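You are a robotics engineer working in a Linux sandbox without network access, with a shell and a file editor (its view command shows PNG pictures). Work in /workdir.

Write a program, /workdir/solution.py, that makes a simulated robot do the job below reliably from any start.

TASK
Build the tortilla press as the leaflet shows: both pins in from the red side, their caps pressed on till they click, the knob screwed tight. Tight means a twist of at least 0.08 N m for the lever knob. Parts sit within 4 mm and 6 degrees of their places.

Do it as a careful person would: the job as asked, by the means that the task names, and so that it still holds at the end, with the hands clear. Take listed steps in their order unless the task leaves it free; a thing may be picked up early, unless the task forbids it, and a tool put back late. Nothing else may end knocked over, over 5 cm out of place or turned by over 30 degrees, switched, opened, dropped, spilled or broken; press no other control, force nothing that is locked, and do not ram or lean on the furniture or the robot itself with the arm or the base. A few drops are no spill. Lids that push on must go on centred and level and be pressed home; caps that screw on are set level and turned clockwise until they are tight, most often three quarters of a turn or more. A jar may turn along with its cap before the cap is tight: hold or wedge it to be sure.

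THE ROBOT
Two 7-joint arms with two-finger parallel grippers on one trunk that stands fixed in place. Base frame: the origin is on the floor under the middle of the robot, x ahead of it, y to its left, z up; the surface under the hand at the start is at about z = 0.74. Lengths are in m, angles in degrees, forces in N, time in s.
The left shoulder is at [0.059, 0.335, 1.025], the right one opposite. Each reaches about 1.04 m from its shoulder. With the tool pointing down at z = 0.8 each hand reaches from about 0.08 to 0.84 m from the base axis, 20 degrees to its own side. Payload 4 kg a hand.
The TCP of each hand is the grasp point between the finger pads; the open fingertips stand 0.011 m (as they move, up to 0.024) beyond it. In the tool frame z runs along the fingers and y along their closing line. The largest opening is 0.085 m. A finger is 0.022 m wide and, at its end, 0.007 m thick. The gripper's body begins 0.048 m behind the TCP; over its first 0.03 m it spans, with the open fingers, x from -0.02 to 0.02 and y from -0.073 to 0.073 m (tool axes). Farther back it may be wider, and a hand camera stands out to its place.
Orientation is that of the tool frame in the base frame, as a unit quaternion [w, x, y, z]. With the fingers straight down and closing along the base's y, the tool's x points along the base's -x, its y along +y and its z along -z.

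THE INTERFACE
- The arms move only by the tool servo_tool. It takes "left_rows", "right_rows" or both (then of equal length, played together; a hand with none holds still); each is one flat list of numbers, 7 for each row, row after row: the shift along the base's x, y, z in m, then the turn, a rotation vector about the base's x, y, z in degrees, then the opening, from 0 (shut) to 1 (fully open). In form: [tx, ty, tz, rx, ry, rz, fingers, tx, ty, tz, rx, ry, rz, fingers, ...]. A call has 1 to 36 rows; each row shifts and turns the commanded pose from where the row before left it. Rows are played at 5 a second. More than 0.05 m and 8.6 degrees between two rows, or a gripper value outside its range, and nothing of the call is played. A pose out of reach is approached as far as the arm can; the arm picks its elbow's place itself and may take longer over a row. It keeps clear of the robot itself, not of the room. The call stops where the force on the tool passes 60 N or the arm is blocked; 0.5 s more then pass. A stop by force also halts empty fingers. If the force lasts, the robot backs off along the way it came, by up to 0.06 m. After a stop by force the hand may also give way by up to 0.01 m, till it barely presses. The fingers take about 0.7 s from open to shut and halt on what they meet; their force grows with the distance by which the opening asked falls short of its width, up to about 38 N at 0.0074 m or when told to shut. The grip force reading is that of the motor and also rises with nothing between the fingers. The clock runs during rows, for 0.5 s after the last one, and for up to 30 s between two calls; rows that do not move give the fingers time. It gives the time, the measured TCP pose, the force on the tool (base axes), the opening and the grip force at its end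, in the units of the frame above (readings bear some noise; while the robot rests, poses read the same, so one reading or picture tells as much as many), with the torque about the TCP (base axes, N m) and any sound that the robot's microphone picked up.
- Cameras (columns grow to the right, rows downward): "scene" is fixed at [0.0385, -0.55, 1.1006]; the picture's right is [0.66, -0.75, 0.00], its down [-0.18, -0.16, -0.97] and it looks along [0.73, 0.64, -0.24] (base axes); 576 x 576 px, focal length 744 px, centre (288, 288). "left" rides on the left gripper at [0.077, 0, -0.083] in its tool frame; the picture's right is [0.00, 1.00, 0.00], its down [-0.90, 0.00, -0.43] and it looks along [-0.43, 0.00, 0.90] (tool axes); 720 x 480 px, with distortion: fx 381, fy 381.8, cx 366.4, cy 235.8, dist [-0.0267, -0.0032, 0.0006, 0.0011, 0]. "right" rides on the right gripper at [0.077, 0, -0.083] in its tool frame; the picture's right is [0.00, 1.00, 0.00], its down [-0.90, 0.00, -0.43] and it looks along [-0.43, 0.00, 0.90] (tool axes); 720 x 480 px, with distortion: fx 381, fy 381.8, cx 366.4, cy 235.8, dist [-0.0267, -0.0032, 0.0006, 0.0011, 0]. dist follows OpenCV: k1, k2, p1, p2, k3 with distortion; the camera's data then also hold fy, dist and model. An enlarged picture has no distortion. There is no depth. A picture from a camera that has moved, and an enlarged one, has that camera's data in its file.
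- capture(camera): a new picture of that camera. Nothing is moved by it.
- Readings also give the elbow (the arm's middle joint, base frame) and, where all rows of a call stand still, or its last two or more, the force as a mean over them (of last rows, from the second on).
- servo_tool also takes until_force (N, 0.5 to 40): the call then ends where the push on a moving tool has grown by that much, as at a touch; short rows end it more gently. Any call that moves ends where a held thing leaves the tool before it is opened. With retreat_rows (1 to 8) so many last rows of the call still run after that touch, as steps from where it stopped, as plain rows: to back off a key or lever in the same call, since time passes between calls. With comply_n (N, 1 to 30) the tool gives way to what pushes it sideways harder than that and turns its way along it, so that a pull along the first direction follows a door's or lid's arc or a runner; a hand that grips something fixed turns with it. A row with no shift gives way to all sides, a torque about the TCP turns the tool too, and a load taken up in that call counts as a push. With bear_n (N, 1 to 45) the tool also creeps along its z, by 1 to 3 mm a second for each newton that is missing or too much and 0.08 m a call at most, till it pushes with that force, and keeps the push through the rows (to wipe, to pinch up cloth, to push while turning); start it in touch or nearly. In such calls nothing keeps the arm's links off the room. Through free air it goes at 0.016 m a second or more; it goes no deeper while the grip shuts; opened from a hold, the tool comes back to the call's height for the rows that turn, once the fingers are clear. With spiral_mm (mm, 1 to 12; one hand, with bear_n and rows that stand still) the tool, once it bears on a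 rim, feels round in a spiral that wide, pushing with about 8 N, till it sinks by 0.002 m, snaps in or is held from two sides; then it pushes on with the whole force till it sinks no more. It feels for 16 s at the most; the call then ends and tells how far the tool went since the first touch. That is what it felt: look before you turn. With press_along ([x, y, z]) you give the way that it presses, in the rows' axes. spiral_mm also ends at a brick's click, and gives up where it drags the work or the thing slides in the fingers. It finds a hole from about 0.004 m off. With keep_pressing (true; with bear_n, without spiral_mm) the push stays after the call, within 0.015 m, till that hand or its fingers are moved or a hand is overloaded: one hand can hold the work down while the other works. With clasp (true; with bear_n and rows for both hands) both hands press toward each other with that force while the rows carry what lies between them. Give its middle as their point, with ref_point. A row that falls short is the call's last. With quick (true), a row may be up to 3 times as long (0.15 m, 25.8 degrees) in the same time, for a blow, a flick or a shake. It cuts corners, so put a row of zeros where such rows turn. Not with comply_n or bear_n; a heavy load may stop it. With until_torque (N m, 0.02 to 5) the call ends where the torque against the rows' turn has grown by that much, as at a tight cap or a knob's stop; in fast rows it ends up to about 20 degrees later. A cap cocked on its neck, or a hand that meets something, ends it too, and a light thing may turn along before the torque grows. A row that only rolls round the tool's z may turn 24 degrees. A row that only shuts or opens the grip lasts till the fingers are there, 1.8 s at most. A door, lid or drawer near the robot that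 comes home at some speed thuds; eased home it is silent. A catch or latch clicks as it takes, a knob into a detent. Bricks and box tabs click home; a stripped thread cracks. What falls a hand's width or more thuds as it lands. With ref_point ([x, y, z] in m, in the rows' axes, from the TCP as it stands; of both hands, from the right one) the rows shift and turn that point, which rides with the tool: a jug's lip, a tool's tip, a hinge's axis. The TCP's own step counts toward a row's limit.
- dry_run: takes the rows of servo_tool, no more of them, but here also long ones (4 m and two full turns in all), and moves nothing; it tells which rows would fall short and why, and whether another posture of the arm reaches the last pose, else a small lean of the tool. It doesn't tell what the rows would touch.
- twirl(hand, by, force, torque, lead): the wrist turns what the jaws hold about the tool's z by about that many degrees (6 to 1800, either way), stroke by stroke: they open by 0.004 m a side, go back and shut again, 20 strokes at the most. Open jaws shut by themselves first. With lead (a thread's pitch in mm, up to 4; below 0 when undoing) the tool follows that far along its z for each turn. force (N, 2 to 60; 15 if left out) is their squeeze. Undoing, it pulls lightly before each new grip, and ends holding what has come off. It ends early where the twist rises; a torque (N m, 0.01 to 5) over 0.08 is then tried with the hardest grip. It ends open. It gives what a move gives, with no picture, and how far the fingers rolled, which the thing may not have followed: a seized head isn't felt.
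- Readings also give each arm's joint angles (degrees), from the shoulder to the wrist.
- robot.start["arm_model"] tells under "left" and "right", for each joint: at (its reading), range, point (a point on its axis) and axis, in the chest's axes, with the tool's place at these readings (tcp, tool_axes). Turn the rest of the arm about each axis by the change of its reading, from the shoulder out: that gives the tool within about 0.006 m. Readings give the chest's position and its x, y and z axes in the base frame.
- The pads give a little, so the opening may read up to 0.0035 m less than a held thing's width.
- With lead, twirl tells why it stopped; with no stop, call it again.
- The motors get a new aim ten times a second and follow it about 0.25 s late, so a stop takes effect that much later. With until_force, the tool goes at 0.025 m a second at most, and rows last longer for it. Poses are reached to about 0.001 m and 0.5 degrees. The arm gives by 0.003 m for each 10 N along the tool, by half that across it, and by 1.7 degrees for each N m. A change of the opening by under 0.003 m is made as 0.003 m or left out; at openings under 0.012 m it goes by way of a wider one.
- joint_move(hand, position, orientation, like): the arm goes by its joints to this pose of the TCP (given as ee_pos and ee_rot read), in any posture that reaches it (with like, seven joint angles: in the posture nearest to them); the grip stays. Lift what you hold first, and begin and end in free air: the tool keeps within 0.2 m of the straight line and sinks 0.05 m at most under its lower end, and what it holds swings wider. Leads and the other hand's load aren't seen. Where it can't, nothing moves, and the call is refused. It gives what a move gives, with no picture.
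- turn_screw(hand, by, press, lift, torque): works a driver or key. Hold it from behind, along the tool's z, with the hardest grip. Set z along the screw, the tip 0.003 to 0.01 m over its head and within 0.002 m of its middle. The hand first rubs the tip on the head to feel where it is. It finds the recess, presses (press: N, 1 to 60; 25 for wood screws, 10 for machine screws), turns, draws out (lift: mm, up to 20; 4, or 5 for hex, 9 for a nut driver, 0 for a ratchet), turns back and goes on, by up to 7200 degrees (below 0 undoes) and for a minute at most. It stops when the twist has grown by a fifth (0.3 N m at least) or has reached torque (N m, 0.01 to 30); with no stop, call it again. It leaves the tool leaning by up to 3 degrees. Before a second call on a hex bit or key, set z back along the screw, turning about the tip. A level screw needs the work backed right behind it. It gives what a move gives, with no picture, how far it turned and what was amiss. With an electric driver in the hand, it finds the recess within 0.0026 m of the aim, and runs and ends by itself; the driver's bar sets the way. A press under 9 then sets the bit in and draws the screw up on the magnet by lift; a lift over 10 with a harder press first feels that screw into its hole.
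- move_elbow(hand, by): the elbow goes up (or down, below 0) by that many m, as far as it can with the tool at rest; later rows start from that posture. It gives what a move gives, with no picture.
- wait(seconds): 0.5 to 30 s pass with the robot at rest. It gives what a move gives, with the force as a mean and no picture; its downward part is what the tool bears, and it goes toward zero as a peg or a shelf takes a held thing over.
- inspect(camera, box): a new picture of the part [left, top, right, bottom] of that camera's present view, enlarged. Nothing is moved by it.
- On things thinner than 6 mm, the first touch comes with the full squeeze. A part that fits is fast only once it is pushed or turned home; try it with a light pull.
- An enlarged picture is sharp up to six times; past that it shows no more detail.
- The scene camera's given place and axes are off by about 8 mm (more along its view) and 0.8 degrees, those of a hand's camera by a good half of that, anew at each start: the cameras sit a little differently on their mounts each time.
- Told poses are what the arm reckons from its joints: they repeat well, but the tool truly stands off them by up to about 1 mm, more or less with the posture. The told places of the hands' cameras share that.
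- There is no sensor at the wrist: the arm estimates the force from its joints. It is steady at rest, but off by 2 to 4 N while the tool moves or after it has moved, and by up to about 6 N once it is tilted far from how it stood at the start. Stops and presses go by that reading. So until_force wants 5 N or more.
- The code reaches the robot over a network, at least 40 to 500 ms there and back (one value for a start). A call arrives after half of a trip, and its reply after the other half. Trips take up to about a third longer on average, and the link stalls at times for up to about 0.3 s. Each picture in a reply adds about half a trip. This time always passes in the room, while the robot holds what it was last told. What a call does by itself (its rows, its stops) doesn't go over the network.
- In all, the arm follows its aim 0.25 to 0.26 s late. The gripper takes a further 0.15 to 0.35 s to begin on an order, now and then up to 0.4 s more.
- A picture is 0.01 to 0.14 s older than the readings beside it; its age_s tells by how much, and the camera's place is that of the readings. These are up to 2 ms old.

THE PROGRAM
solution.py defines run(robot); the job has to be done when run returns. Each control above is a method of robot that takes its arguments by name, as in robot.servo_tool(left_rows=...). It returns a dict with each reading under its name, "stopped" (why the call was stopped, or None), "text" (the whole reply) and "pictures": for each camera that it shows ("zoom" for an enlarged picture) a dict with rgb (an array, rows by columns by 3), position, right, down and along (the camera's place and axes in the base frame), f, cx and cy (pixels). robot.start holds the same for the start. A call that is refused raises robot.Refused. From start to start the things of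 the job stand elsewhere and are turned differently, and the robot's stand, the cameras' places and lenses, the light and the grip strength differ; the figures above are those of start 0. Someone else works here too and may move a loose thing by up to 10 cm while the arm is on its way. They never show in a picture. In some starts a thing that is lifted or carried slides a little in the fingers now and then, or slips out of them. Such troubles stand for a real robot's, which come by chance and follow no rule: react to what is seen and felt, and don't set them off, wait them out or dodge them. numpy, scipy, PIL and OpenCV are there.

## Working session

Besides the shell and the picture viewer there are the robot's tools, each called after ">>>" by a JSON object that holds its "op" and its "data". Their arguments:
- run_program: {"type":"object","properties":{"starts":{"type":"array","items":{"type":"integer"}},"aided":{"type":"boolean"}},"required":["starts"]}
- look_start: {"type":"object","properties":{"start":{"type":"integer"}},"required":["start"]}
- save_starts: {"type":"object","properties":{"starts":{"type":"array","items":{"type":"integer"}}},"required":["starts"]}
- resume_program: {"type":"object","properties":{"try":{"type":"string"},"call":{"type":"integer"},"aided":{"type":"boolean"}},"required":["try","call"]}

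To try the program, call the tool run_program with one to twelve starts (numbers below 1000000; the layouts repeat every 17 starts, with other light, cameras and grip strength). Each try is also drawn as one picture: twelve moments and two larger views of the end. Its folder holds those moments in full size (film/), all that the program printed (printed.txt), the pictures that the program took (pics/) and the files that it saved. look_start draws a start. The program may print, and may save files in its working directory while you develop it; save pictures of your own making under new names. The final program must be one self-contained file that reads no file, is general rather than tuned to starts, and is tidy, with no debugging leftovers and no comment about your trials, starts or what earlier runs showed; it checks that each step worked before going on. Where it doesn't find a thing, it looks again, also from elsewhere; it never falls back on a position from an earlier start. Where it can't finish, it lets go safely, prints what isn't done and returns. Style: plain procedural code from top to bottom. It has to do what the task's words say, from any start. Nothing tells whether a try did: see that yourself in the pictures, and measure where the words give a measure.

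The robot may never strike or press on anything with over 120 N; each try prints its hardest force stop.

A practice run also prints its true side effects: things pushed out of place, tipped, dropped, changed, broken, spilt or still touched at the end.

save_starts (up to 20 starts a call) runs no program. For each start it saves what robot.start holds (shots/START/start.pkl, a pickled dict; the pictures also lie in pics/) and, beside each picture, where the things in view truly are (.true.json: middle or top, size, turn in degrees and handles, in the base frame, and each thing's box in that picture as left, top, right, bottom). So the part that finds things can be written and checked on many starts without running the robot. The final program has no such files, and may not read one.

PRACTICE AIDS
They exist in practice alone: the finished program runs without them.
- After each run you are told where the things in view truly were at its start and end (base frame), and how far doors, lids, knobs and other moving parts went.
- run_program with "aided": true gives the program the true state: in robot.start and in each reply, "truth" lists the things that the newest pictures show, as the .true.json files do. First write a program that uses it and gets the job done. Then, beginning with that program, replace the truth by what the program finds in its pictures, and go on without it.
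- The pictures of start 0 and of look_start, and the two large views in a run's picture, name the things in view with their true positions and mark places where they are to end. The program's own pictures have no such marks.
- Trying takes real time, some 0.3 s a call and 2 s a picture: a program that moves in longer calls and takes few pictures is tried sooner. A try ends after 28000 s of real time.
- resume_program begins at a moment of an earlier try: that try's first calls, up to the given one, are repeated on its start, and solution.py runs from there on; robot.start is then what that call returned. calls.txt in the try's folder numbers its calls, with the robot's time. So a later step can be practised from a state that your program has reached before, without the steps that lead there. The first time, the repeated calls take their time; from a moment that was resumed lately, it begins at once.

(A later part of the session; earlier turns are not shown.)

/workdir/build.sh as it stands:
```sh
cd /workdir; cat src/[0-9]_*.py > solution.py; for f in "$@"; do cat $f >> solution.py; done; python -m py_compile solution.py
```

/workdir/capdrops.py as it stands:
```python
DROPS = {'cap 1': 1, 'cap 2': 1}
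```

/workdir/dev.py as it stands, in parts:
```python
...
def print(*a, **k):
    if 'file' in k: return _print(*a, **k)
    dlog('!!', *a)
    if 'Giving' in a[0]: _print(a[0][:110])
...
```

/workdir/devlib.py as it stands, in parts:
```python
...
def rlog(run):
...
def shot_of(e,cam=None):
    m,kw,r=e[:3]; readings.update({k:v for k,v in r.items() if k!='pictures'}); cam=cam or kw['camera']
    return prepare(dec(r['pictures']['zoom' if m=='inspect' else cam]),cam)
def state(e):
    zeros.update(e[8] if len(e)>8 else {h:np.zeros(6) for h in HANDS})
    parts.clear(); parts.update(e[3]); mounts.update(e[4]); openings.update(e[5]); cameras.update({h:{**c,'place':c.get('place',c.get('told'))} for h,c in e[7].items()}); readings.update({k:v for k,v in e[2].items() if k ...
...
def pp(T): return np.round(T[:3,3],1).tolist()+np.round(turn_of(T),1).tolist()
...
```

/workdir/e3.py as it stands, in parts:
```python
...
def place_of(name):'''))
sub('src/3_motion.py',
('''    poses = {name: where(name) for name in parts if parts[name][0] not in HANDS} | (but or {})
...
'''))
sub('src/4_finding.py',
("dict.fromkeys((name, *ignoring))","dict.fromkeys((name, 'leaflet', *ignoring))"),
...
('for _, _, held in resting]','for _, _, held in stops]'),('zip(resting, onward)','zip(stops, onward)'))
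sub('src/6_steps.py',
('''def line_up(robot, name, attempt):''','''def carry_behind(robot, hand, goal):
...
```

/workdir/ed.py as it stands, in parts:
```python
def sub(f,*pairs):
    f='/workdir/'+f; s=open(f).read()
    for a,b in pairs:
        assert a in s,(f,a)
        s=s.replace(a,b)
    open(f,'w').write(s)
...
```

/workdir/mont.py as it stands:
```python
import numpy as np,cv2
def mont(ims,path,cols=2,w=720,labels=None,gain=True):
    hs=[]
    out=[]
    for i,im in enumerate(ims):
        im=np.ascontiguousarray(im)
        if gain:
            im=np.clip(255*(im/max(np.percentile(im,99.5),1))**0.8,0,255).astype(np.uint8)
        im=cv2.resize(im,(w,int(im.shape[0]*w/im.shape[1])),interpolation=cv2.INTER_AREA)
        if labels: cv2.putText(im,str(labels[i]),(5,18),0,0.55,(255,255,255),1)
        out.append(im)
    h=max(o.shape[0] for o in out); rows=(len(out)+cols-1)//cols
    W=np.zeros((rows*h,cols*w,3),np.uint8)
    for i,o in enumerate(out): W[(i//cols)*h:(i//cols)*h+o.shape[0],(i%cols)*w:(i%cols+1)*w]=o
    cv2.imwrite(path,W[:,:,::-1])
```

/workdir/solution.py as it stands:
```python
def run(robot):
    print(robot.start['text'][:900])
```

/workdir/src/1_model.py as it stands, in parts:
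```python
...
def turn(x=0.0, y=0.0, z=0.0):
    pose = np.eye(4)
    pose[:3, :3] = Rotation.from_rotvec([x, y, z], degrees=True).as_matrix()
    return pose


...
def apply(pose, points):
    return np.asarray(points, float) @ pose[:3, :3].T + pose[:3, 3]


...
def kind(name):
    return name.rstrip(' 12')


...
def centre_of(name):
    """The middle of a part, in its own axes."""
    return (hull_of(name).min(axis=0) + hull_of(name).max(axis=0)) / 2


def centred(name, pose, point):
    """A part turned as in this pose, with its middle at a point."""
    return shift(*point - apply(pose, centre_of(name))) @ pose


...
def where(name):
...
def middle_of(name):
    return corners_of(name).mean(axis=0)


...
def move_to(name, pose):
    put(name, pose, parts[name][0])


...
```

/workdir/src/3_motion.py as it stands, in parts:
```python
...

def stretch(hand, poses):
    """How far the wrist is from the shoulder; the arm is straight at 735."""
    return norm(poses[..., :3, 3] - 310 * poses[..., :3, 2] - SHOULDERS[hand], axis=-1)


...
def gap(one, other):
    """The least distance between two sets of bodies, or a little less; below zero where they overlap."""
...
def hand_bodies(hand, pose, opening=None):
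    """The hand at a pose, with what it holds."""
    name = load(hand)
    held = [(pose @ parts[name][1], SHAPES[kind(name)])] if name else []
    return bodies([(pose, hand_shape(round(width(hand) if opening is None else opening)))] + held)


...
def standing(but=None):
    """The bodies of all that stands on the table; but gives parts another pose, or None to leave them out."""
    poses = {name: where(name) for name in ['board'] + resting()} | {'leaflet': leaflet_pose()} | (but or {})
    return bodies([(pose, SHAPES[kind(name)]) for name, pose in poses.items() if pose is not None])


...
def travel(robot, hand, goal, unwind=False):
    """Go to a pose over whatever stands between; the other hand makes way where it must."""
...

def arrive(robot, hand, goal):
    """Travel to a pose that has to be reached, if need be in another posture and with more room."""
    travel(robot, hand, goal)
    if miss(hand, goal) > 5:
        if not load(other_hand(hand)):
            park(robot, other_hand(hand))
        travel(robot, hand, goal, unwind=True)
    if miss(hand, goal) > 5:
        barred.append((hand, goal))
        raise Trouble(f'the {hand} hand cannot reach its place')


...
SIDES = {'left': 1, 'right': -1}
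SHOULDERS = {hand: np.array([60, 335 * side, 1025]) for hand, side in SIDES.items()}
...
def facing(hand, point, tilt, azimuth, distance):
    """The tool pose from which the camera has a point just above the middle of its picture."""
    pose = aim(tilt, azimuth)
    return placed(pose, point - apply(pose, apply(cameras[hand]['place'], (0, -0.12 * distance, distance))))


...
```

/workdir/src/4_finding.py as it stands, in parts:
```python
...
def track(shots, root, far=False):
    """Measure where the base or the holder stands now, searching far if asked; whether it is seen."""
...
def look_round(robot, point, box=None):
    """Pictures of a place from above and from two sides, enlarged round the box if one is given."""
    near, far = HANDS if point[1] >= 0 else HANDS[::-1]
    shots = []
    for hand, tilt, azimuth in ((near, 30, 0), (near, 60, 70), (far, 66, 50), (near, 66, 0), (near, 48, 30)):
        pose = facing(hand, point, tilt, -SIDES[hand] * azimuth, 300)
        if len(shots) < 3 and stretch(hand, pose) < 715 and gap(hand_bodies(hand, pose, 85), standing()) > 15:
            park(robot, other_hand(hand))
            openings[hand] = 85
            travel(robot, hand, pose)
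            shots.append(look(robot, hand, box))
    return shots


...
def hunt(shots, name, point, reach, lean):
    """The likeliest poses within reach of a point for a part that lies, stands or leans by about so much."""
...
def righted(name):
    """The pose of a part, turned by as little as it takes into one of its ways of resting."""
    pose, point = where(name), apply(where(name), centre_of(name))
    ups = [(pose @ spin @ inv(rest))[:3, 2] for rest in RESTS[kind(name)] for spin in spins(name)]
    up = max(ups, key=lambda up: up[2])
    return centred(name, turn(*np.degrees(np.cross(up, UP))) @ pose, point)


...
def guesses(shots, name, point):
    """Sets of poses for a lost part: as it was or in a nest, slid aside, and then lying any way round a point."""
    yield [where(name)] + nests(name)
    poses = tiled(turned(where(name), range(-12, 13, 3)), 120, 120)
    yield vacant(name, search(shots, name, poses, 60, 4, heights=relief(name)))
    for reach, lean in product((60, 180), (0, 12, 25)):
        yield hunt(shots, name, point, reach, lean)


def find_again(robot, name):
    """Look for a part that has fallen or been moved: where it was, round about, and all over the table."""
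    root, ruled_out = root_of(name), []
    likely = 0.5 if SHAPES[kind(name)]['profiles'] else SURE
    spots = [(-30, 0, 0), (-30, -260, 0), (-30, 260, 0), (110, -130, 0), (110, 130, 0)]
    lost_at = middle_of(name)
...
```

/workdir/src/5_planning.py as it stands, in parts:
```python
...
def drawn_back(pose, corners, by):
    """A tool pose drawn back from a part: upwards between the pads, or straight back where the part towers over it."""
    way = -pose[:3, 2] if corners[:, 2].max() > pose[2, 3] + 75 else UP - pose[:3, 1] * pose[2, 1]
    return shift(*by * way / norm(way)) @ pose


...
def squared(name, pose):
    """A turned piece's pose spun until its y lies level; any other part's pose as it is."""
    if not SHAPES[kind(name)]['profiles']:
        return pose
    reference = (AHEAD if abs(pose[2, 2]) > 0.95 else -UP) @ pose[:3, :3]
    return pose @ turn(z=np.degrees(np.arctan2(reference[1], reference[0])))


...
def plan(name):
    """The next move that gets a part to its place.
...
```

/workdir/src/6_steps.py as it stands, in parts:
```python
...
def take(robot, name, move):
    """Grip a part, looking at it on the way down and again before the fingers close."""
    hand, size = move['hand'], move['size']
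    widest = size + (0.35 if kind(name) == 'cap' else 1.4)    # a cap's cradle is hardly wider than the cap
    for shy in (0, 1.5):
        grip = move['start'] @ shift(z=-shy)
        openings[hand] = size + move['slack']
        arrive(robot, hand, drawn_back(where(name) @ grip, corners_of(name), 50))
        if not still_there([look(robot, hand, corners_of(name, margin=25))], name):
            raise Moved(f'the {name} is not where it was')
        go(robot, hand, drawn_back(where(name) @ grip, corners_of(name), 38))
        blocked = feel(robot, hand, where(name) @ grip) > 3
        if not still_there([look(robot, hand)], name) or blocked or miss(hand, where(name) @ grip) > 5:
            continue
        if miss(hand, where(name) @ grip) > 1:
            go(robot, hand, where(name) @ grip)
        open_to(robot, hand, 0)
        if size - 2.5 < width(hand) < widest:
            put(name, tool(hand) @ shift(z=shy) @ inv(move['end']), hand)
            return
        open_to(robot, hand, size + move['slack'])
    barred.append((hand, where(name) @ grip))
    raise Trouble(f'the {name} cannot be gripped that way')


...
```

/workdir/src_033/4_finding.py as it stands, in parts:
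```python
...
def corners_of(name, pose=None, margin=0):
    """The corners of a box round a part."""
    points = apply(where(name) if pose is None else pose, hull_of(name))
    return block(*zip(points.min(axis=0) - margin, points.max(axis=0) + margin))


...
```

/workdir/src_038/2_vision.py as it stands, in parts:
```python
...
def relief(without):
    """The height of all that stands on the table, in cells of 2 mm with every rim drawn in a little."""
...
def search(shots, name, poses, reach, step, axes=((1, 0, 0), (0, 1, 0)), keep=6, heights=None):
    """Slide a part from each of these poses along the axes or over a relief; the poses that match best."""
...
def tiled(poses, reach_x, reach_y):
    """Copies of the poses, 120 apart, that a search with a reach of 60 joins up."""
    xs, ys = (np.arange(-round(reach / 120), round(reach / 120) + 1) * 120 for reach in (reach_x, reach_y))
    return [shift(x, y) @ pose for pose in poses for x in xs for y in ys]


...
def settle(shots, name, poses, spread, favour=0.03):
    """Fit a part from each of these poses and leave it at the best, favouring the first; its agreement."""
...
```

```bash
cd /workdir && cp -r src src_039 && cat > e4.py <<'E'
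from ed import *
sub('src/3_motion.py',
('''def arrive(robot, hand, goal):
    """Travel to a pose that has to be reached, if need be in another posture and with more room."""
    travel(robot, hand, goal)
''','''def arrive(robot, hand, goal, unwind=False):
    """Travel to a pose that has to be reached, if need be in another posture and with more room."""
    travel(robot, hand, goal, unwind)
'''),
('''def stretch(hand, poses):
    """How far the wrist is from the shoulder; the arm is straight at 735."""
    return norm(poses[..., :3, 3] - 310 * poses[..., :3, 2] - SHOULDERS[hand], axis=-1)
''','''def wrist(poses):
    return poses[..., :3, 3] - 310 * poses[..., :3, 2]


def stretch(hand, poses):
    """How far the wrist is from the shoulder; the arm is straight at 735."""
    return norm(wrist(poses) - SHOULDERS[hand], axis=-1)
'''))
sub('src/6_steps.py',
('arrive(robot, hand, drawn_back(where(name) @ grip, corners_of(name), 50))','arrive(robot, hand, drawn_back(where(name) @ grip, corners_of(name), 50), unwind=not shy)'))
sub('src/4_finding.py',
('''    for hand, tilt, azimuth in ((near, 30, 0), (near, 60, 70), (far, 66, 50), (near, 66, 0), (near, 48, 30)):
        pose = facing(hand, point, tilt, -SIDES[hand] * azimuth, 300)
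        if len(shots) < 3 and stretch(hand, pose) < 715 and gap(hand_bodies(hand, pose, 85), standing()) > 15:
''','''    for hand, tilt, azimuth in ((near, 30, 0), (near, 60, 70), (far, 66, 50), (near, 66, 0), (near, 48, 30),
                                (near, 60, -40)):
        pose = facing(hand, point, tilt, -SIDES[hand] * azimuth, 300)
        within = stretch(hand, pose) < 715 and abs(wrist(pose)[1]) < 750
        if len(shots) < 3 and within and gap(hand_bodies(hand, pose, 85), standing()) > 15:
'''),
('''    """Sets of poses for a lost part: as it was or in a nest, slid aside, and then lying any way round a point."""
''','''    """Sets of poses for a lost part: as it was or in a nest, slid aside, any way round a point, or rolled far off."""
'''),
('''        yield hunt(shots, name, point, reach, lean)

''','''        yield hunt(shots, name, point, reach, lean)
    if SHAPES[kind(name)]['profiles']:
        poses = [centred(name, turn(z=yaw) @ rest, apply(where('board'), (40, 0, 20)))
                 for rest in RESTS[kind(name)] for yaw in range(0, 360, 45)]
        for pose in search(shots, name, tiled(poses, 240, 600), 60, 5, keep=3, heights=relief(name)):
            yield hunt(shots, name, apply(pose, centre_of(name)), 40, 0)

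'''))
E
python e4.py && cat t_75.py
```

```text
from devlib import *
import os
# the cap that lay before the leaflet in run 038, start 75; camera mounts from the same layout are not known, so fit them on the base
L=rlog('037_start58'); i=next(i for i,e in enumerate(L) if e[3].get('cap 1',(0,))[0]=='right'); state(L[i])
put('cap 1',shift(770,120,840)@ALONG_X); d='runs/038_start75/pics/'; shots=[]
for h in HANDS: zeros[h]=np.zeros(6); mounts[h]=np.eye(4)
for f in ('234_left','238_left','243_left'):
    p=json.load(open(d+f+'.json')); p['rgb']=cv2.imread(d+f+'.png')[...,::-1].copy(); s=prepare(p,'left'); s['hands']={}; s['hands']={'left':(s['place']@inv(cameras['left']['place']),hand_shape(85))}; shots.append(s)
B=where('base')
for s in shots:
    settle([s],'base',search([s],'base',[shift(z=z)@p for p in turned(B,(-1,0,1)) for z in (-9,-4.5,0,4.5,9)],30,3),[6,6,6,.7,.7,1.5]); print(settle([s],'base',[where('base')],[6,6,6,.7,.7,1.5]))
    s['place']=B@inv(where('base'))@s['place']; put('base',B)
name='cap 1'; last=where(name)
for k,poses in enumerate(guesses(shots,name,np.array([770,120,768.]))):
    sc=settle(shots,name,poses,LOOSE) if poses else 0
    print(k,len(poses),round(sc,2),pp(where(name)),round(time.process_time()))
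    if sc>.5: break
    put(name,last)
move_to(name,righted(name)); move_to(name,squared(name,where(name))); print(pp(leaflet_pose())); mounted[:]=ORDER[:6]
m=plan(name); T=where(name)@m['start']; print(m['hand'],m['size'],pp(T),T[:3,2].round(2),stretch(m['hand'],T),m['stopover'] is None or pp(m['stopover']))
```

```bash
cd /workdir && cat > t_56.py <<'E'
from devlib import *
run_,name=sys.argv[1],sys.argv[2]; ns=list(map(int,sys.argv[3:]))
L=rlog(run_); by={e[6]:i for i,e in enumerate(L)}
state(L[by[ns[-1]]]); shots=[shot_of(L[by[n]]) for n in ns]
for c in ('base','holder'): track(shots,c)
put(name,where(name)); last=where(name); point=np.r_[middle_of(name)[:2],768]
for k,poses in enumerate(guesses(shots,name,point)):
    sc=settle(shots,name,poses,LOOSE) if poses else 0
    print(k,len(poses),round(sc,2),pp(where(name)),round(time.process_time()))
    if sc>.5 and k>7: break
    put(name,last)
else: sys.exit()
point=apply(where(name),centre_of(name)); near, far = HANDS if point[1] >= 0 else HANDS[::-1]
for hand, tilt, azimuth in ((near, 30, 0), (near, 60, 70), (far, 66, 50), (near, 66, 0), (near, 48, 30),(near, 60, -40)):
    pose = facing(hand, point, tilt, -SIDES[hand] * azimuth, 300); print(hand,tilt,azimuth,round(stretch(hand,pose)),wrist(pose).round(),round(gap(hand_bodies(hand, pose, 85), standing())))
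move_to(name,righted(name)); move_to(name,squared(name,where(name))); mounted[:]=ORDER[:ORDER.index(name)]
m=plan(name); T=where(name)@m['start']; print(m['hand'],m['size'],pp(T),T[:3,2].round(2),stretch(m['hand'],T),wrist(T),m['stopover'] is None or pp(m['stopover']))
E
python t_56.py 039_start56 "cap 2" 655 659 666 & python t_56.py 039_start56 "cap 2" 671 675 682 > a.txt; wait; cat a.txt
```

```text
0 4 0.22 [741.9, -62.5, 833.9, 0.3, 91.9, -0.3] 10
1 2 0.01 [685.2, -269.1, 773.4, 142.9, 25.5, -90.3] 12
2 4 0.02 [616.8, -278.8, 777.8, 123.7, 47.4, -21.7] 14
3 0 0 [669.0, -272.4, 921.7, 129.5, 39.4, -88.2] 16
4 5 0.02 [674.4, -284.2, 789.8, -113.9, 78.9, 32.6] 18
5 2 0.03 [588.7, -272.6, 763.6, 16.4, 92.1, 16.3] 26
6 1 0.02 [589.4, -275.3, 761.0, -7.5, 96.8, 12.1] 34
7 1 0.02 [589.0, -271.8, 763.1, -63.8, 72.2, -62.1] 41
8 6 0.66 [720.4, -520.4, 754.3, 51.7, 112.1, -50.8] 51
right 30 0 499 [ 484. -527. 1205.] 173
right 60 70 791 [ 574. -936. 1024.] 107
left 66 50 629 [ 427. -173.  978.] 58
right 66 0 283 [ 263. -527.  977.] 78
right 48 30 517 [ 404. -711. 1108.] 145
right 60 -40 342 [ 391. -248. 1024.] 91
right 20 [724.4, -529.4, 771.8, 141.6, -90.5, 23.8] [ 0.14 -0.3  -0.95] 631.5459566115107 [ 681.90065461 -437.51086302 1064.76674586] True
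0 4 0.19 [745.2, -63.2, 832.6, -1.2, 90.2, 1.1] 11
1 2 0.02 [687.2, -272.3, 768.7, 147.9, 21.7, -91.2] 12
2 1 0.03 [645.5, -273.3, 755.6, 120.0, 13.3, -129.2] 14
3 5 0.03 [677.9, -284.9, 780.8, -97.5, 111.1, 39.0] 16
4 7 0.02 [618.7, -284.7, 780.6, -118.3, 83.0, 29.8] 18
5 0 0 [669.0, -272.4, 921.7, 129.5, 39.4, -88.2] 25
6 1 0.01 [589.8, -268.9, 760.2, -2.2, 92.7, -2.6] 32
7 1 0.02 [605.9, -270.4, 760.3, -112.7, -22.9, 117.0] 39
8 5 0.81 [724.7, -531.2, 759.1, -69.3, -149.4, -27.5] 49
right 30 0 499 [ 484. -527. 1205.] 173
right 60 70 791 [ 575. -936. 1024.] 107
left 66 50 629 [ 427. -173.  978.] 58
right 66 0 284 [ 263. -527.  978.] 78
right 48 30 517 [ 405. -711. 1109.] 146
right 60 -40 343 [ 392. -248. 1024.] 91
right 20 [725.9, -511.7, 771.3, 107.2, 96.6, -43.9] [-0.08 -0.7  -0.71] 691.036129289484 [ 749.18421488 -296.07216219  992.7405303 ] [583.5, 54.8, 758.0, 0.0, 90.0, 0.0]
```

```bash
cd /workdir && echo "DROPS = {'cap 1': 0.8, 'cap 2': 0.8, 'pin 1': 0.4, 'pin 2': 0.4, 'knob': 0.3}" > capdrops.py && sh build.sh dev.py capdrops.py
```

```text
(no output)
```

>>> {"op": "run_program", "data": {"starts": [56,75,57,60,63,66]}}

```text
start 56: the program ran to its end; ended at 1837 s after 777 calls; force stops 0; side effects: none; picture: runs/042_start56/film.png
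truly, at the start (base frame, m): press base middle [0.712, 0.034, 0.761], turned -90.0 degrees; short press post middle [0.782, -0.166, 0.785], turned -90.0 degrees; short press post middle [0.727, -0.166, 0.785], turned -90.0 degrees; tall press post middle [0.782, -0.246, 0.8], turned -90.0 degrees; tall press post middle [0.727, -0.246, 0.8], turned -90.0 degrees; press plate middle [0.727, 0.291, 0.772], turned -90.0 degrees; press lever middle [0.592, 0.246, 0.766], turned -90.0 degrees; hinge pin middle [0.613, -0.157, 0.77], turned -90.0 degrees; hinge pin middle [0.613, -0.212, 0.77], turned -90.0 degrees; pin cap middle [0.651, -0.277, 0.768], turned -90.0 degrees; pin cap middle [0.586, -0.277, 0.768], turned -90.0 degrees; lever knob middle [0.582, -0.081, 0.766], turned -90.0 degrees; press kit board middle [0.682, 0.034, 0.744], turned -90.0 degrees; parts holder middle [0.682, -0.216, 0.76], turned -90.0 degrees
truly, at the end (base frame, m): press base middle [0.712, 0.034, 0.761], turned -90.0 degrees; short press post middle [0.733, 0.132, 0.789], turned -91.0 degrees; short press post middle [0.691, 0.132, 0.789], turned -90.0 degrees; tall press post middle [0.733, -0.064, 0.804], turned -90.0 degrees; tall press post middle [0.691, -0.064, 0.804], turned -90.0 degrees; press plate middle [0.712, 0.056, 0.798], turned -90.0 degrees; press lever middle [0.713, 0.051, 0.84], turned -90.0 degrees; hinge pin middle [0.711, 0.132, 0.807], turned -90.0 degrees; hinge pin middle [0.712, -0.064, 0.833], turned -90.0 degrees; pin cap middle [0.752, -0.064, 0.833], turned -90.0 degrees; pin cap middle [0.751, 0.131, 0.807], turned -90.0 degrees; lever knob middle [0.713, 0.166, 0.864], turned -111.0 degrees

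start 75: the program ran to its end; ended at 1798 s after 747 calls; force stops 0; side effects: none; picture: runs/042_start75/film.png
truly, at the start (base frame, m): press base middle [0.71, 0.07, 0.761], turned -90.0 degrees; short press post middle [0.78, -0.13, 0.785], turned -90.0 degrees; short press post middle [0.725, -0.13, 0.785], turned -90.0 degrees; tall press post middle [0.78, -0.21, 0.8], turned -90.0 degrees; tall press post middle [0.725, -0.21, 0.8], turned -90.0 degrees; press plate middle [0.725, 0.326, 0.772], turned -90.0 degrees; press lever middle [0.59, 0.282, 0.766], turned -90.0 degrees; hinge pin middle [0.61, -0.121, 0.77], turned -90.0 degrees; hinge pin middle [0.61, -0.176, 0.77], turned -90.0 degrees; pin cap middle [0.649, -0.241, 0.768], turned -90.0 degrees; pin cap middle [0.584, -0.241, 0.768], turned -90.0 degrees; lever knob middle [0.58, -0.045, 0.766], turned -90.0 degrees; press kit board middle [0.68, 0.07, 0.744], turned -90.0 degrees; parts holder middle [0.68, -0.18, 0.76], turned -90.0 degrees
truly, at the end (base frame, m): press base middle [0.71, 0.07, 0.761], turned -90.0 degrees; short press post middle [0.731, 0.168, 0.789], turned -90.0 degrees; short press post middle [0.689, 0.168, 0.789], turned -90.0 degrees; tall press post middle [0.731, -0.028, 0.804], turned -90.0 degrees; tall press post middle [0.689, -0.028, 0.804], turned -90.0 degrees; press plate middle [0.709, 0.092, 0.798], turned -90.0 degrees; press lever middle [0.71, 0.086, 0.84], turned -90.0 degrees; hinge pin middle [0.709, 0.169, 0.807], turned -90.0 degrees; hinge pin middle [0.711, -0.028, 0.833], turned -90.0 degrees; pin cap middle [0.751, -0.028, 0.833], turned -90.0 degrees; pin cap middle [0.749, 0.169, 0.807], turned -90.0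 degrees; lever knob middle [0.71, 0.201, 0.864], turned -123.0 degrees

start 57: the program ran to its end; ended at 967 s after 420 calls; force stops 0; side effects: tp cap1 on the floor; picture: runs/042_start57/film.png
truly, at the start (base frame, m): press base middle [0.71, 0.07, 0.761], turned -90.0 degrees; short press post middle [0.78, -0.13, 0.785], turned -90.0 degrees; short press post middle [0.725, -0.13, 0.785], turned -90.0 degrees; tall press post middle [0.78, -0.21, 0.8], turned -90.0 degrees; tall press post middle [0.725, -0.21, 0.8], turned -90.0 degrees; press plate middle [0.725, 0.326, 0.772], turned -90.0 degrees; press lever middle [0.59, 0.282, 0.766], turned -90.0 degrees; hinge pin middle [0.61, -0.121, 0.77], turned -90.0 degrees; hinge pin middle [0.61, -0.176, 0.77], turned -90.0 degrees; pin cap middle [0.649, -0.241, 0.768], turned -90.0 degrees; pin cap middle [0.584, -0.241, 0.768], turned -90.0 degrees; lever knob middle [0.58, -0.045, 0.766], turned -90.0 degrees; parts holder middle [0.68, -0.18, 0.76], turned -90.0 degrees; press kit board middle [0.68, 0.07, 0.744], turned -90.0 degrees
truly, at the end (base frame, m): press base middle [0.71, 0.07, 0.761], turned -90.0 degrees; short press post middle [0.731, 0.168, 0.789], turned -90.0 degrees; short press post middle [0.689, 0.168, 0.789], turned -90.0 degrees; tall press post middle [0.731, -0.028, 0.804], turned -89.0 degrees; tall press post middle [0.689, -0.028, 0.804], turned -89.0 degrees; press plate middle [0.71, 0.091, 0.798], turned -90.0 degrees; press lever middle [0.59, 0.282, 0.766], turned -90.0 degrees; hinge pin middle [0.709, 0.168, 0.807], turned -91.0 degrees; hinge pin middle [0.61, -0.176, 0.77], turned -90.0 degrees; pin cap middle [0.649,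 -0.241, 0.768], turned -90.0 degrees; lever knob middle [0.58, -0.045, 0.766], turned -90.0 degrees; press kit board middle [0.68, 0.07, 0.744], turned -90.0 degrees; parts holder middle [0.68, -0.18, 0.76], turned -90.0 degrees; press leaflet middle [0.955, 0.001, 0.873], turned -96.0 degrees
                    ^^^^^^^^^^^^^^^^^^^^^^^^^^
RuntimeError: the cap 1 is not found again

start 60: the program ran to its end; ended at 1742 s after 742 calls; force stops 0; side effects: tp cap1 on the floor; picture: runs/042_start60/film.png
truly, at the start (base frame, m): press base middle [0.71, 0.07, 0.761], turned -90.0 degrees; short press post middle [0.78, -0.13, 0.785], turned -90.0 degrees; short press post middle [0.725, -0.13, 0.785], turned -90.0 degrees; tall press post middle [0.78, -0.21, 0.8], turned -90.0 degrees; tall press post middle [0.725, -0.21, 0.8], turned -90.0 degrees; press plate middle [0.725, 0.326, 0.772], turned -90.0 degrees; press lever middle [0.59, 0.282, 0.766], turned -90.0 degrees; hinge pin middle [0.61, -0.121, 0.77], turned -90.0 degrees; hinge pin middle [0.61, -0.176, 0.77], turned -90.0 degrees; pin cap middle [0.649, -0.241, 0.768], turned -90.0 degrees; pin cap middle [0.584, -0.241, 0.768], turned -90.0 degrees; lever knob middle [0.58, -0.045, 0.766], turned -90.0 degrees; press kit board middle [0.68, 0.07, 0.744], turned -90.0 degrees; parts holder middle [0.68, -0.18, 0.76], turned -90.0 degrees
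truly, at the end (base frame, m): press base middle [0.71, 0.07, 0.761], turned -90.0 degrees; short press post middle [0.731, 0.168, 0.789], turned -91.0 degrees; short press post middle [0.689, 0.168, 0.789], turned -90.0 degrees; tall press post middle [0.733, -0.028, 0.804], turned -90.0 degrees; tall press post middle [0.689, -0.028, 0.804], turned -90.0 degrees; press plate middle [0.71, 0.092, 0.798], turned -90.0 degrees; press lever middle [0.712, 0.087, 0.84], turned -89.0 degrees; hinge pin middle [0.71, 0.168, 0.807], turned 89.0 degrees; hinge pin middle [0.711, -0.028, 0.834], turned -87.0 degrees; pin cap middle [0.75, 0.167, 0.807], turned -91.0 degrees; pin cap middle [0.367, -0.112, 0.01], turned -145.0 degrees; lever knob middle [0.58, -0.045, 0.766], turned -90.0 degrees; press leaflet middle [0.992, 0.16, 0.873], turned -88.0 degrees; press kit board middle [0.68, 0.07, 0.744], turned -90.0 degrees; orange t-shirt middle [0.907, 0.555, 0.773], its own corners (two of the hem, then the upper outer ends) [[0.941, 0.457, 0.743], [0.947, 0.545, 0.741], [0.981, 0.622, 0.744], [0.813, 0.519, 0.741]], the middle of its top edge [0.867, 0.648, 0.751], 23% lying open; folded blue t-shirt middle [1.146, 0.535, 0.77], turned -179.0 degrees
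                    ^^^^^^^^^^^^^^^^^^^^^^^^^^
RuntimeError: the cap 2 is not found again

start 63: the program ran to its end; ended at 1291 s after 561 calls; force stops 0; side effects: none; picture: runs/042_start63/film.png
truly, at the start (base frame, m): press base middle [0.71, 0.07, 0.761], turned -90.0 degrees; short press post middle [0.78, -0.13, 0.785], turned -90.0 degrees; short press post middle [0.725, -0.13, 0.785], turned -90.0 degrees; tall press post middle [0.78, -0.21, 0.8], turned -90.0 degrees; tall press post middle [0.725, -0.21, 0.8], turned -90.0 degrees; press plate middle [0.725, 0.326, 0.772], turned -90.0 degrees; press lever middle [0.59, 0.282, 0.766], turned -90.0 degrees; hinge pin middle [0.61, -0.121, 0.77], turned -90.0 degrees; hinge pin middle [0.61, -0.176, 0.77], turned -90.0 degrees; pin cap middle [0.649, -0.241, 0.768], turned -90.0 degrees; pin cap middle [0.584, -0.241, 0.768], turned -90.0 degrees; lever knob middle [0.58, -0.045, 0.766], turned -90.0 degrees; parts holder middle [0.68, -0.18, 0.76], turned -90.0 degrees; press kit board middle [0.68, 0.07, 0.744], turned -90.0 degrees
truly, at the end (base frame, m): press base middle [0.71, 0.07, 0.761], turned -90.0 degrees; short press post middle [0.731, 0.168, 0.789], turned -90.0 degrees; short press post middle [0.689, 0.168, 0.789], turned -91.0 degrees; tall press post middle [0.731, -0.028, 0.804], turned -90.0 degrees; tall press post middle [0.689, -0.028, 0.804], turned -90.0 degrees; press plate middle [0.71, 0.092, 0.798], turned -90.0 degrees; press lever middle [0.711, 0.086, 0.84], turned -90.0 degrees; hinge pin middle [0.709, 0.168, 0.807], turned -91.0 degrees; hinge pin middle [0.71, -0.028, 0.833], turned -90.0 degrees; pin cap middle [0.75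, -0.028, 0.833], turned -90.0 degrees; pin cap middle [0.749, 0.168, 0.807], turned -91.0 degrees; lever knob middle [0.711, 0.201, 0.864], turned -89.0 degrees

start 66: the program ran to its end; ended at 1740 s after 773 calls; force stops 0; side effects: tp cap1 on the floor; picture: runs/042_start66/film.png
truly, at the start (base frame, m): press base middle [0.71, 0.07, 0.761], turned -90.0 degrees; short press post middle [0.78, -0.13, 0.785], turned -90.0 degrees; short press post middle [0.725, -0.13, 0.785], turned -90.0 degrees; tall press post middle [0.78, -0.21, 0.8], turned -90.0 degrees; tall press post middle [0.725, -0.21, 0.8], turned -90.0 degrees; press plate middle [0.725, 0.326, 0.772], turned -90.0 degrees; press lever middle [0.59, 0.282, 0.766], turned -90.0 degrees; hinge pin middle [0.61, -0.121, 0.77], turned -90.0 degrees; hinge pin middle [0.61, -0.176, 0.77], turned -90.0 degrees; pin cap middle [0.649, -0.241, 0.768], turned -90.0 degrees; pin cap middle [0.584, -0.241, 0.768], turned -90.0 degrees; lever knob middle [0.58, -0.045, 0.766], turned -90.0 degrees; parts holder middle [0.68, -0.18, 0.76], turned -90.0 degrees; press kit board middle [0.68, 0.07, 0.744], turned -90.0 degrees
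truly, at the end (base frame, m): press base middle [0.71, 0.07, 0.761], turned -90.0 degrees; short press post middle [0.731, 0.168, 0.789], turned -90.0 degrees; short press post middle [0.689, 0.168, 0.789], turned -90.0 degrees; tall press post middle [0.732, -0.028, 0.804], turned -90.0 degrees; tall press post middle [0.689, -0.028, 0.804], turned -90.0 degrees; press plate middle [0.711, 0.091, 0.798], turned -90.0 degrees; press lever middle [0.711, 0.086, 0.84], turned -90.0 degrees; hinge pin middle [0.71, 0.168, 0.807], turned -91.0 degrees; pin cap middle [0.75, 0.167, 0.807], turned -91.0 degrees; pin cap middle [0.228, -0.169, 0.01], turned 27.0 degrees; lever knob middle [0.58, -0.045, 0.766], turned -90.0 degrees; press kit board middle [0.68, 0.07, 0.744], turned -90.0 degrees; parts holder middle [0.681, -0.181, 0.76], turned -90.0 degrees; press leaflet middle [0.942, 0.11, 0.873], turned -94.0 degrees
                    ^^^^^^^^^^^^^^^^^^^^^^^^^^
RuntimeError: the cap 2 is not found again
```

```bash
cd /workdir; for d in runs/042*; do echo "--- $d"; grep -A1 "INJECT" $d/dev.txt | grep -v "INJECT\|^--" | cut -c1-110 > /tmp/x; grep -n "^!!\|confirm.*True\|plan .*to \[\|== end" $d/dev.txt | cut -c1-150; cat /tmp/x; done
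```

```text
--- runs/042_start56
233:!! Starting afresh, as the plate is not where it was.
276:    confirm plate True at [699.0, 285.2, 747.8, 0.1, 0.4, -0.4] zaxis [ 0.01 -0.    1.  ]
295:!! Starting afresh, as the plate slipped out of the left hand.
338:    confirm plate True at [698.6, 285.5, 747.9, 0.1, 0.4, -0.9] zaxis [ 0.01 -0.    1.  ]
358:!! Starting afresh, as the plate slipped out of the left hand.
401:    confirm plate True at [700.6, 287.0, 747.8, 0.1, 0.3, -1.1] zaxis [ 0.01 -0.    1.  ]
474:!! Starting afresh, as the pin 1 slipped out of the left hand.
522:    confirm pin 1 True at [586.0, -154.1, 779.0, 28.5, 106.4, -14.8] zaxis [ 0.85 -0.41 -0.34]
602:!! Starting afresh, as the cap 1 slipped out of the right hand.
646:    confirm cap 1 True at [613.2, -269.0, 761.4, -2.6, 90.0, 2.6] zaxis [ 1.    0.06 -0.  ]
798:!! Starting afresh, as the pin 2 slipped out of the right hand.
842:    confirm pin 2 True at [541.4, -208.7, 754.0, -7.0, 70.1, -8.8] zaxis [0.94 0.01 0.34]
985:!! Starting afresh, as the knob slipped out of the left hand.
1026:    confirm knob True at [583.6, -78.6, 748.2, -0.0, 0.1, -0.0] zaxis [0. 0. 1.]
1156:== end 773 cpu 113
  [383] 801s r [646.3, -273.3, 823.7] F[-1.0, -1.5, -0.4] w0.0
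  [518] 1077s r [562.8, -190.0, 851.0] F[-0.1, -1.1, -1.6] w0.0
  [645] 1327s l [583.9, -80.6, 908.3] F[-0.9, -1.4, 0.1] w0.0
--- runs/042_start57
322:!! Starting afresh, as the pin 1 slipped out of the right hand.
366:    confirm pin 1 True at [579.9, -118.9, 769.4, 0.3, 89.8, -0.3] zaxis [ 1.   -0.01  0.  ]
445:!! Starting afresh, as the cap 1 slipped out of the right hand.
816:== end 417 cpu 304
  [180] 278s r [558.6, -100.0, 835.4] F[-0.5, -0.1, 0.9] w0.0
  [260] 428s r [780.2, -220.7, 867.6] F[-0.4, -0.9, 0.7] w0.0 heard: thud, thud, thud
--- runs/042_start60
296:!! Starting afresh, as the pin 1 slipped out of the right hand.
366:    confirm pin 1 True at [578.8, -8.9, 760.7, 19.1, 71.0, -15.0] zaxis [ 0.88 -0.39  0.29]
471:!! Starting afresh, as the cap 1 slipped out of the right hand.
548:    confirm cap 1 True at [639.4, -241.4, 767.0, -19.2, 88.9, -18.5] zaxis [ 1.    0.01 -0.01]
550:    plan cap 1 right 20 pick [657.7, -241.2, 789.9] z [-0.01 -0.   -1.  ] to [581.0, 90.1, 758.0, 0.0, 90.0, 0.0] z [ 0. -0. -1.]
736:!! Starting afresh, as the pin 2 slipped out of the right hand.
781:    confirm pin 2 True at [537.0, -187.5, 751.5, 8.1, 79.1, -9.7] zaxis [ 0.96 -0.2   0.18]
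849:!! Starting afresh, as the cap 2 is not where it was.
1299:== end 737 cpu 418
  [170] 282s r [559.9, -5.8, 834.4] F[0.7, 4.0, 2.7] w0.0
  [280] 510s r [777.3, -242.3, 823.4] F[1.6, 0.7, 3.2] w0.0 heard: thud, thud
  [454] 887s r [558.1, -176.5, 851.2] F[2.0, 2.8, 0.9] w0.0
--- runs/042_start63
429:!! Starting afresh, as the lever is not where it was.
475:    confirm lever True at [571.8, 205.8, 747.7, 0.0, 0.2, -0.5] zaxis [ 0. -0.  1.]
602:!! Starting afresh, as the cap 2 slipped out of the right hand.
639:    confirm cap 2 True at [881.2, -105.9, 738.8, -0.0, 0.0, -15.5] zaxis [0. 0. 1.]
641:    plan cap 2 left 20 pick [870.3, -93.8, 773.2] z [ 0.47 -0.53 -0.71] to [590.1, 291.5, 758.0, 69.3, 69.3, -69.3] z [ 0.    0.71 -0.71]
867:== end 560 cpu 99
  [367] 668s r [779.5, -105.4, 875.3] F[0.4, 0.0, 0.8] w0.0
--- runs/042_start66
352:!! Starting afresh, as the cap 1 slipped out of the right hand.
429:    confirm cap 1 True at [640.5, -242.1, 767.6, -19.0, 88.8, -18.6] zaxis [ 1.  0. -0.]
431:    plan cap 1 right 20 pick [652.8, -242.1, 789.8] z [ 0.25  0.   -0.97] to [581.7, 89.4, 758.0, 0.0, 90.0, 0.0] z [ 0.26 -0.   -0.97]
649:!! Starting afresh, as the pin 2 slipped out of the right hand.
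694:    confirm pin 2 True at [615.0, -143.2, 762.4, 15.0, 93.8, 4.4] zaxis [ 0.99 -0.11 -0.09]
714:!! Starting afresh, as the pin 2 slipped out of the right hand.
760:    confirm pin 2 True at [633.5, -143.9, 762.1, 3.3, 95.0, -3.0] zaxis [ 0.99 -0.07 -0.09]
828:!! Starting afresh, as the cap 2 is not where it was.
1334:== end 769 cpu 426
  [201] 306s r [777.7, -242.2, 823.4] F[-0.2, -1.0, -0.5] w0.0 heard: thud, thud
--- runs/042_start75
376:!! Starting afresh, as the cap 1 slipped out of the right hand.
421:    confirm cap 1 True at [704.0, -245.4, 769.5, -172.0, -52.9, 0.1] zaxis [-0. -0. -1.]
423:    plan cap 1 right 20 pick [694.1, -262.6, 776.0] z [ 0.43  0.75 -0.5 ] to [581.2, 89.8, 758.0, 0.0, 90.0, 0.0] z [ 0.5   0.   -0.87]
437:!! Starting afresh, as the cap 1 slipped out of the right hand.
484:    confirm cap 1 True at [699.6, -249.9, 769.3, -160.3, -81.8, 0.1] zaxis [-0. -0. -1.]
486:    plan cap 1 right 20 pick [689.7, -267.2, 775.9] z [ 0.43  0.75 -0.5 ] to [581.2, 89.8, 758.0, 0.0, 90.0, 0.0] z [ 0.5   0.   -0.87]
504:!! Starting afresh, as the cap 1 slipped out of the right hand.
552:    confirm cap 1 True at [588.1, 99.0, 746.3, 0.1, 0.0, 105.0] zaxis [ 0. -0.  1.]
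554:    plan cap 1 right 20 pick [575.0, 108.6, 780.8] z [ 0.57 -0.42 -0.71] to [692.1, 315.9, 758.0, 100.8, 41.8, -100.8] z [ 0.5   0.5  -0.71]
795:!! Starting afresh, as the cap 2 slipped out of the right hand.
843:    confirm cap 2 True at [677.2, -212.1, 761.5, 90.4, 44.6, -79.1] zaxis [-0.43 -0.9  -0.  ]
928:!! Starting afresh, as the knob slipped out of the left hand.
974:    confirm knob True at [674.6, 136.3, 796.2, 0.0, 0.0, 15.0] zaxis [ 0. -0.  1.]
976:    plan knob right 31 pick [664.1, 131.6, 840.1] z [ 0.46  0.2  -0.87] to [590.2, 89.8, 748.0, 0.0, 0.0, 135.0] z [ 0.39  0.31 -0.87]
1132:== end 743 cpu 165
  [216] 378s r [720.2, -240.1, 832.9] F[1.2, 0.9, 1.2] w0.0
  [499] 1038s r [705.1, -241.1, 813.4] F[1.4, 0.1, 2.2] w0.0
  [593] 1251s l [691.8, 166.0, 908.3] F[0.6, -0.1, -1.3] w0.0
```

```bash
cd /workdir && for f in runs/*/dev.txt; do awk -v f=$f '/^  \[[0-9]+\] [0-9]+s /{last=$0} /INJECTED/{inj=1} /^!!.*cap . slipped/{print f, (inj?"inj":"REAL"), substr(last,1,100); want=1} /^!!/{inj=0} /confirm cap . True/{if(want)print "      ->", substr($0,13,60); want=0} /not found again/{if(want)print "      -> LOST"; want=0}' $f; done | sed 's/runs.//; s/.dev.txt//; s/F\[[^]]*\]//'; cat slipstat.py; python slipstat.py 2>&1 | tail -30
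```

```text
021_start6 inj   [253] 402s r [780.1, 158.7, 896.4]  w0.0
      -> LOST
023_start19 REAL   [302] 504s r [650.5, -241.6, 872.5]  w0.0 q[12, 36, 2, 93, 5, 31, -14] stopped i
      -> cap 2 True at [602.9, -194.8, 762.3, 13.4, 89.3, -13.4] zaxi
023_start21 REAL   [347] 554s r [708.4, -145.6, 884.6]  w0.0 q[21, 45, 4, 73, 4, 43, -21] stopped i
      -> cap 2 True at [655.0, -169.9, 767.5, 175.6, 39.5, -0.0] zaxi
025_start39 REAL   [395] 831s r [653.4, -276.6, 813.2]  w0.0 stopped in row 4 (right hand): the hel
      -> cap 2 True at [631.8, -275.5, 761.3, 113.6, -24.1, -114.3] z
039_start56 inj   [195] 339s r [664.7, -276.1, 831.6]  w0.0
      -> cap 1 True at [715.0, -272.4, 752.7, -7.4, -4.5, 179.7] zaxi
039_start56 inj   [648] 1394s r [663.2, -276.1, 942.9]  w0.0
      -> LOST
039_start72 inj   [196] 357s r [662.0, -240.9, 822.1]  w0.0
      -> cap 1 True at [625.5, -236.0, 769.2, 64.9, -167.9, -0.0] zax
039_start72 inj   [384] 746s r [779.5, -86.5, 874.6]  w0.0
      -> cap 2 True at [874.5, -113.4, 738.3, -0.0, 0.1, 102.3] zaxis
039_start75 inj   [237] 445s r [777.5, -242.8, 867.1]  w0.0 heard: thud, thud
      -> LOST
039_start77 inj   [246] 460s r [660.7, -240.3, 832.9]  w0.0
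      -> cap 1 True at [608.2, -223.3, 761.2, -95.5, 67.4, 115.2] zax
039_start77 inj   [464] 915s r [741.5, -239.6, 812.6]  w0.0
      -> cap 2 True at [678.1, -246.0, 761.5, -126.8, 0.9, 126.9] zax
042_start56 inj   [383] 801s r [646.3, -273.3, 823.7]  w0.0
      -> cap 1 True at [613.2, -269.0, 761.4, -2.6, 90.0, 2.6] zaxis 
042_start57 inj   [260] 428s r [780.2, -220.7, 867.6]  w0.0 heard: thud, thud, thud
      -> LOST
042_start60 inj   [280] 510s r [777.3, -242.3, 823.4]  w0.0 heard: thud, thud
      -> cap 1 True at [639.4, -241.4, 767.0, -19.2, 88.9, -18.5] zax
042_start63 inj   [367] 668s r [779.5, -105.4, 875.3]  w0.0
      -> cap 2 True at [881.2, -105.9, 738.8, -0.0, 0.0, -15.5] zaxis
042_start66 inj   [201] 306s r [777.7, -242.2, 823.4]  w0.0 heard: thud, thud
      -> cap 1 True at [640.5, -242.1, 767.6, -19.0, 88.8, -18.6] zax
042_start75 inj   [216] 378s r [720.2, -240.1, 832.9]  w0.0
      -> cap 1 True at [704.0, -245.4, 769.5, -172.0, -52.9, 0.1] zax
042_start75 REAL   [260] 492s r [693.0, -261.2, 800.7]  w0.0 stopped in row 4 (right hand): the held 
      -> cap 1 True at [699.6, -249.9, 769.3, -160.3, -81.8, 0.1] zax
042_start75 REAL   [310] 628s r [570.1, 98.2, 988.8]  w0.0 q[26, 49, -54, 68, 68, 76, 97] heard: thud
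      -> cap 1 True at [588.1, 99.0, 746.3, 0.1, 0.0, 105.0] zaxis [ 
042_start75 inj   [499] 1038s r [705.1, -241.1, 813.4]  w0.0
      -> cap 2 True at [677.2, -212.1, 761.5, 90.4, 44.6, -79.1] zaxi
import glob,re,collections,numpy as np
K=lambda n:n.rstrip(' 12')
car=collections.Counter(); slip=collections.defaultdict(list); slide=collections.defaultdict(list); perrun={}
for f in sorted(glob.glob('runs/0[23]*/dev.txt')):
    t=open(f).read(); r=f.split('/')[1]
    if int(r[:3]) not in (23,24,25,26,27,28,29,31,37) or 'INJECT' in t: continue
    L=t.split('\n'); first=None; ev=[]
    for i,l in enumerate(L):
        m=re.match(r'\s+plan (.+?) (left|right) ',l)
        if m: first=m.group(1); car[K(first)]+=1; prev=np.zeros(6)
        m=re.match(r'\s+joint (.+?) inhand (\[.*?\])',l)
        if m:
            v=np.array(eval(m.group(2)))
            if np.linalg.norm((v-prev)[:3])>2.6 or np.abs((v-prev)[3:]).max()>5: slide[K(m.group(1))].append((r,(v-prev).round(1).tolist())); ev.append('slide '+m.group(1))
            prev=v
        m=re.search(r'!! Starting afresh, as the (.+?) slipped',l)
        if m:
            slip[K(m.group(1))].append((r,re.sub(r'F\[.*?\]|q\[.*?\]','',L[i-1])[:100],re.sub(r'F\[.*','',L[i-2])[-30:])); ev.append('SLIP '+m.group(1))
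    perrun[r]=ev
print(len(perrun),dict(car))
for k in car:
    print('==',k,'slips',len(slip[k]),'slides',len(slide[k]))
    for x in slip[k]: print('   SLIP',*x)
    for x in slide[k]: print('   slide',*x)
   slide 029_start43 [0.9, -0.3, -4.4, -0.5, 0.5, -0.1]
   slide 037_start65 [0.0, 0.2, -3.4, -0.6, 0.5, 0.1]
== pin slips 5 slides 3
   SLIP 023_start18   [215] 386s l [549.9, -124.0, 800.7]  w0.0 stopped in row 3 (left hand): the held thing left the to 385s l [550.3, -124.0, 785.7] 
   SLIP 023_start26   [273] 424s r [558.7, -165.8, 851.6]  w0.0  stopped in row 5 (right hand): the held thing left the  422s r [558.4, -176.5, 810.3] 
   SLIP 025_start37   [159] 287s r [557.9, -128.6, 811.8]  w0.0 stopped in row 4 (right hand): the held thing left the t 286s r [557.8, -128.5, 787.4] 
   SLIP 025_start37   [204] 394s r [557.2, -121.4, 835.5]  w0.0  stopped in row 4 (right hand): the held thing left the  393s l [419.9, 499.8, 1000.0] 
   SLIP 025_start39   [161] 324s r [562.1, -84.5, 835.0]  w0.0  stopped in row 7 (right hand): the held thing left the t 322s r [560.8, -156.3, 811.4] 
   slide 023_start26 [-0.4, -0.6, 0.5, -0.4, 5.6, 0.0]
   slide 025_start39 [2.3, 1.1, -0.6, 0.1, 2.5, -0.0]
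   slide 037_start66 [-2.9, -0.7, -0.1, -0.4, 0.1, -0.0]
== cap slips 3 slides 6
   SLIP 023_start19   [302] 504s r [650.5, -241.6, 872.5]  w0.0  stopped in row 4 (right hand): the held thing left the  502s r [650.5, -241.7, 812.5] 
   SLIP 023_start21   [347] 554s r [708.4, -145.6, 884.6]  w0.0  stopped in row 11 (right hand): the held thing left the 551s r [651.0, -240.1, 811.8] 
   SLIP 025_start39   [395] 831s r [653.4, -276.6, 813.2]  w0.0 stopped in row 4 (right hand): the held thing left the t 829s r [653.5, -276.2, 788.3] 
   slide 023_start19 [1.1, 0.1, 0.8, -0.1, -13.3, -0.0]
   slide 023_start20 [-3.0, 0.5, 0.7, -0.4, 0.1, -0.0]
   slide 023_start20 [3.2, 0.3, -1.1, -0.1, -0.8, 0.0]
   slide 023_start23 [3.4, -0.2, -0.1, 0.0, -13.5, 0.0]
   slide 025_start35 [-4.5, -1.3, 2.8, -8.7, 19.1, 0.0]
   slide 025_start39 [-3.4, -0.2, 0.5, 0.2, -1.4, 0.0]
== lever slips 1 slides 3
   SLIP 037_start56   [259] 466s l [592.4, 204.4, 862.4]  w0.0  stopped in row 4 (left hand): the held thing left the to  465s l [592.6, 203.9, 802.1] 
   slide 023_start21 [0.4, -0.9, -3.5, -3.6, 0.4, 0.1]
   slide 023_start28 [0.3, 0.2, -4.0, -2.5, 0.1, 0.1]
   slide 037_start57 [0.3, -1.1, -5.2, -4.3, 0.3, -0.1]
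== knob slips 0 slides 3
   slide 023_start17 [-4.0, 4.1, -0.1, 9.2, 9.6, 0.2]
   slide 023_start17 [4.8, -4.8, 0.3, -11.5, -12.1, -0.3]
   slide 025_start37 [0.7, 0.1, -4.2, -1.4, -1.8, -0.0]
```

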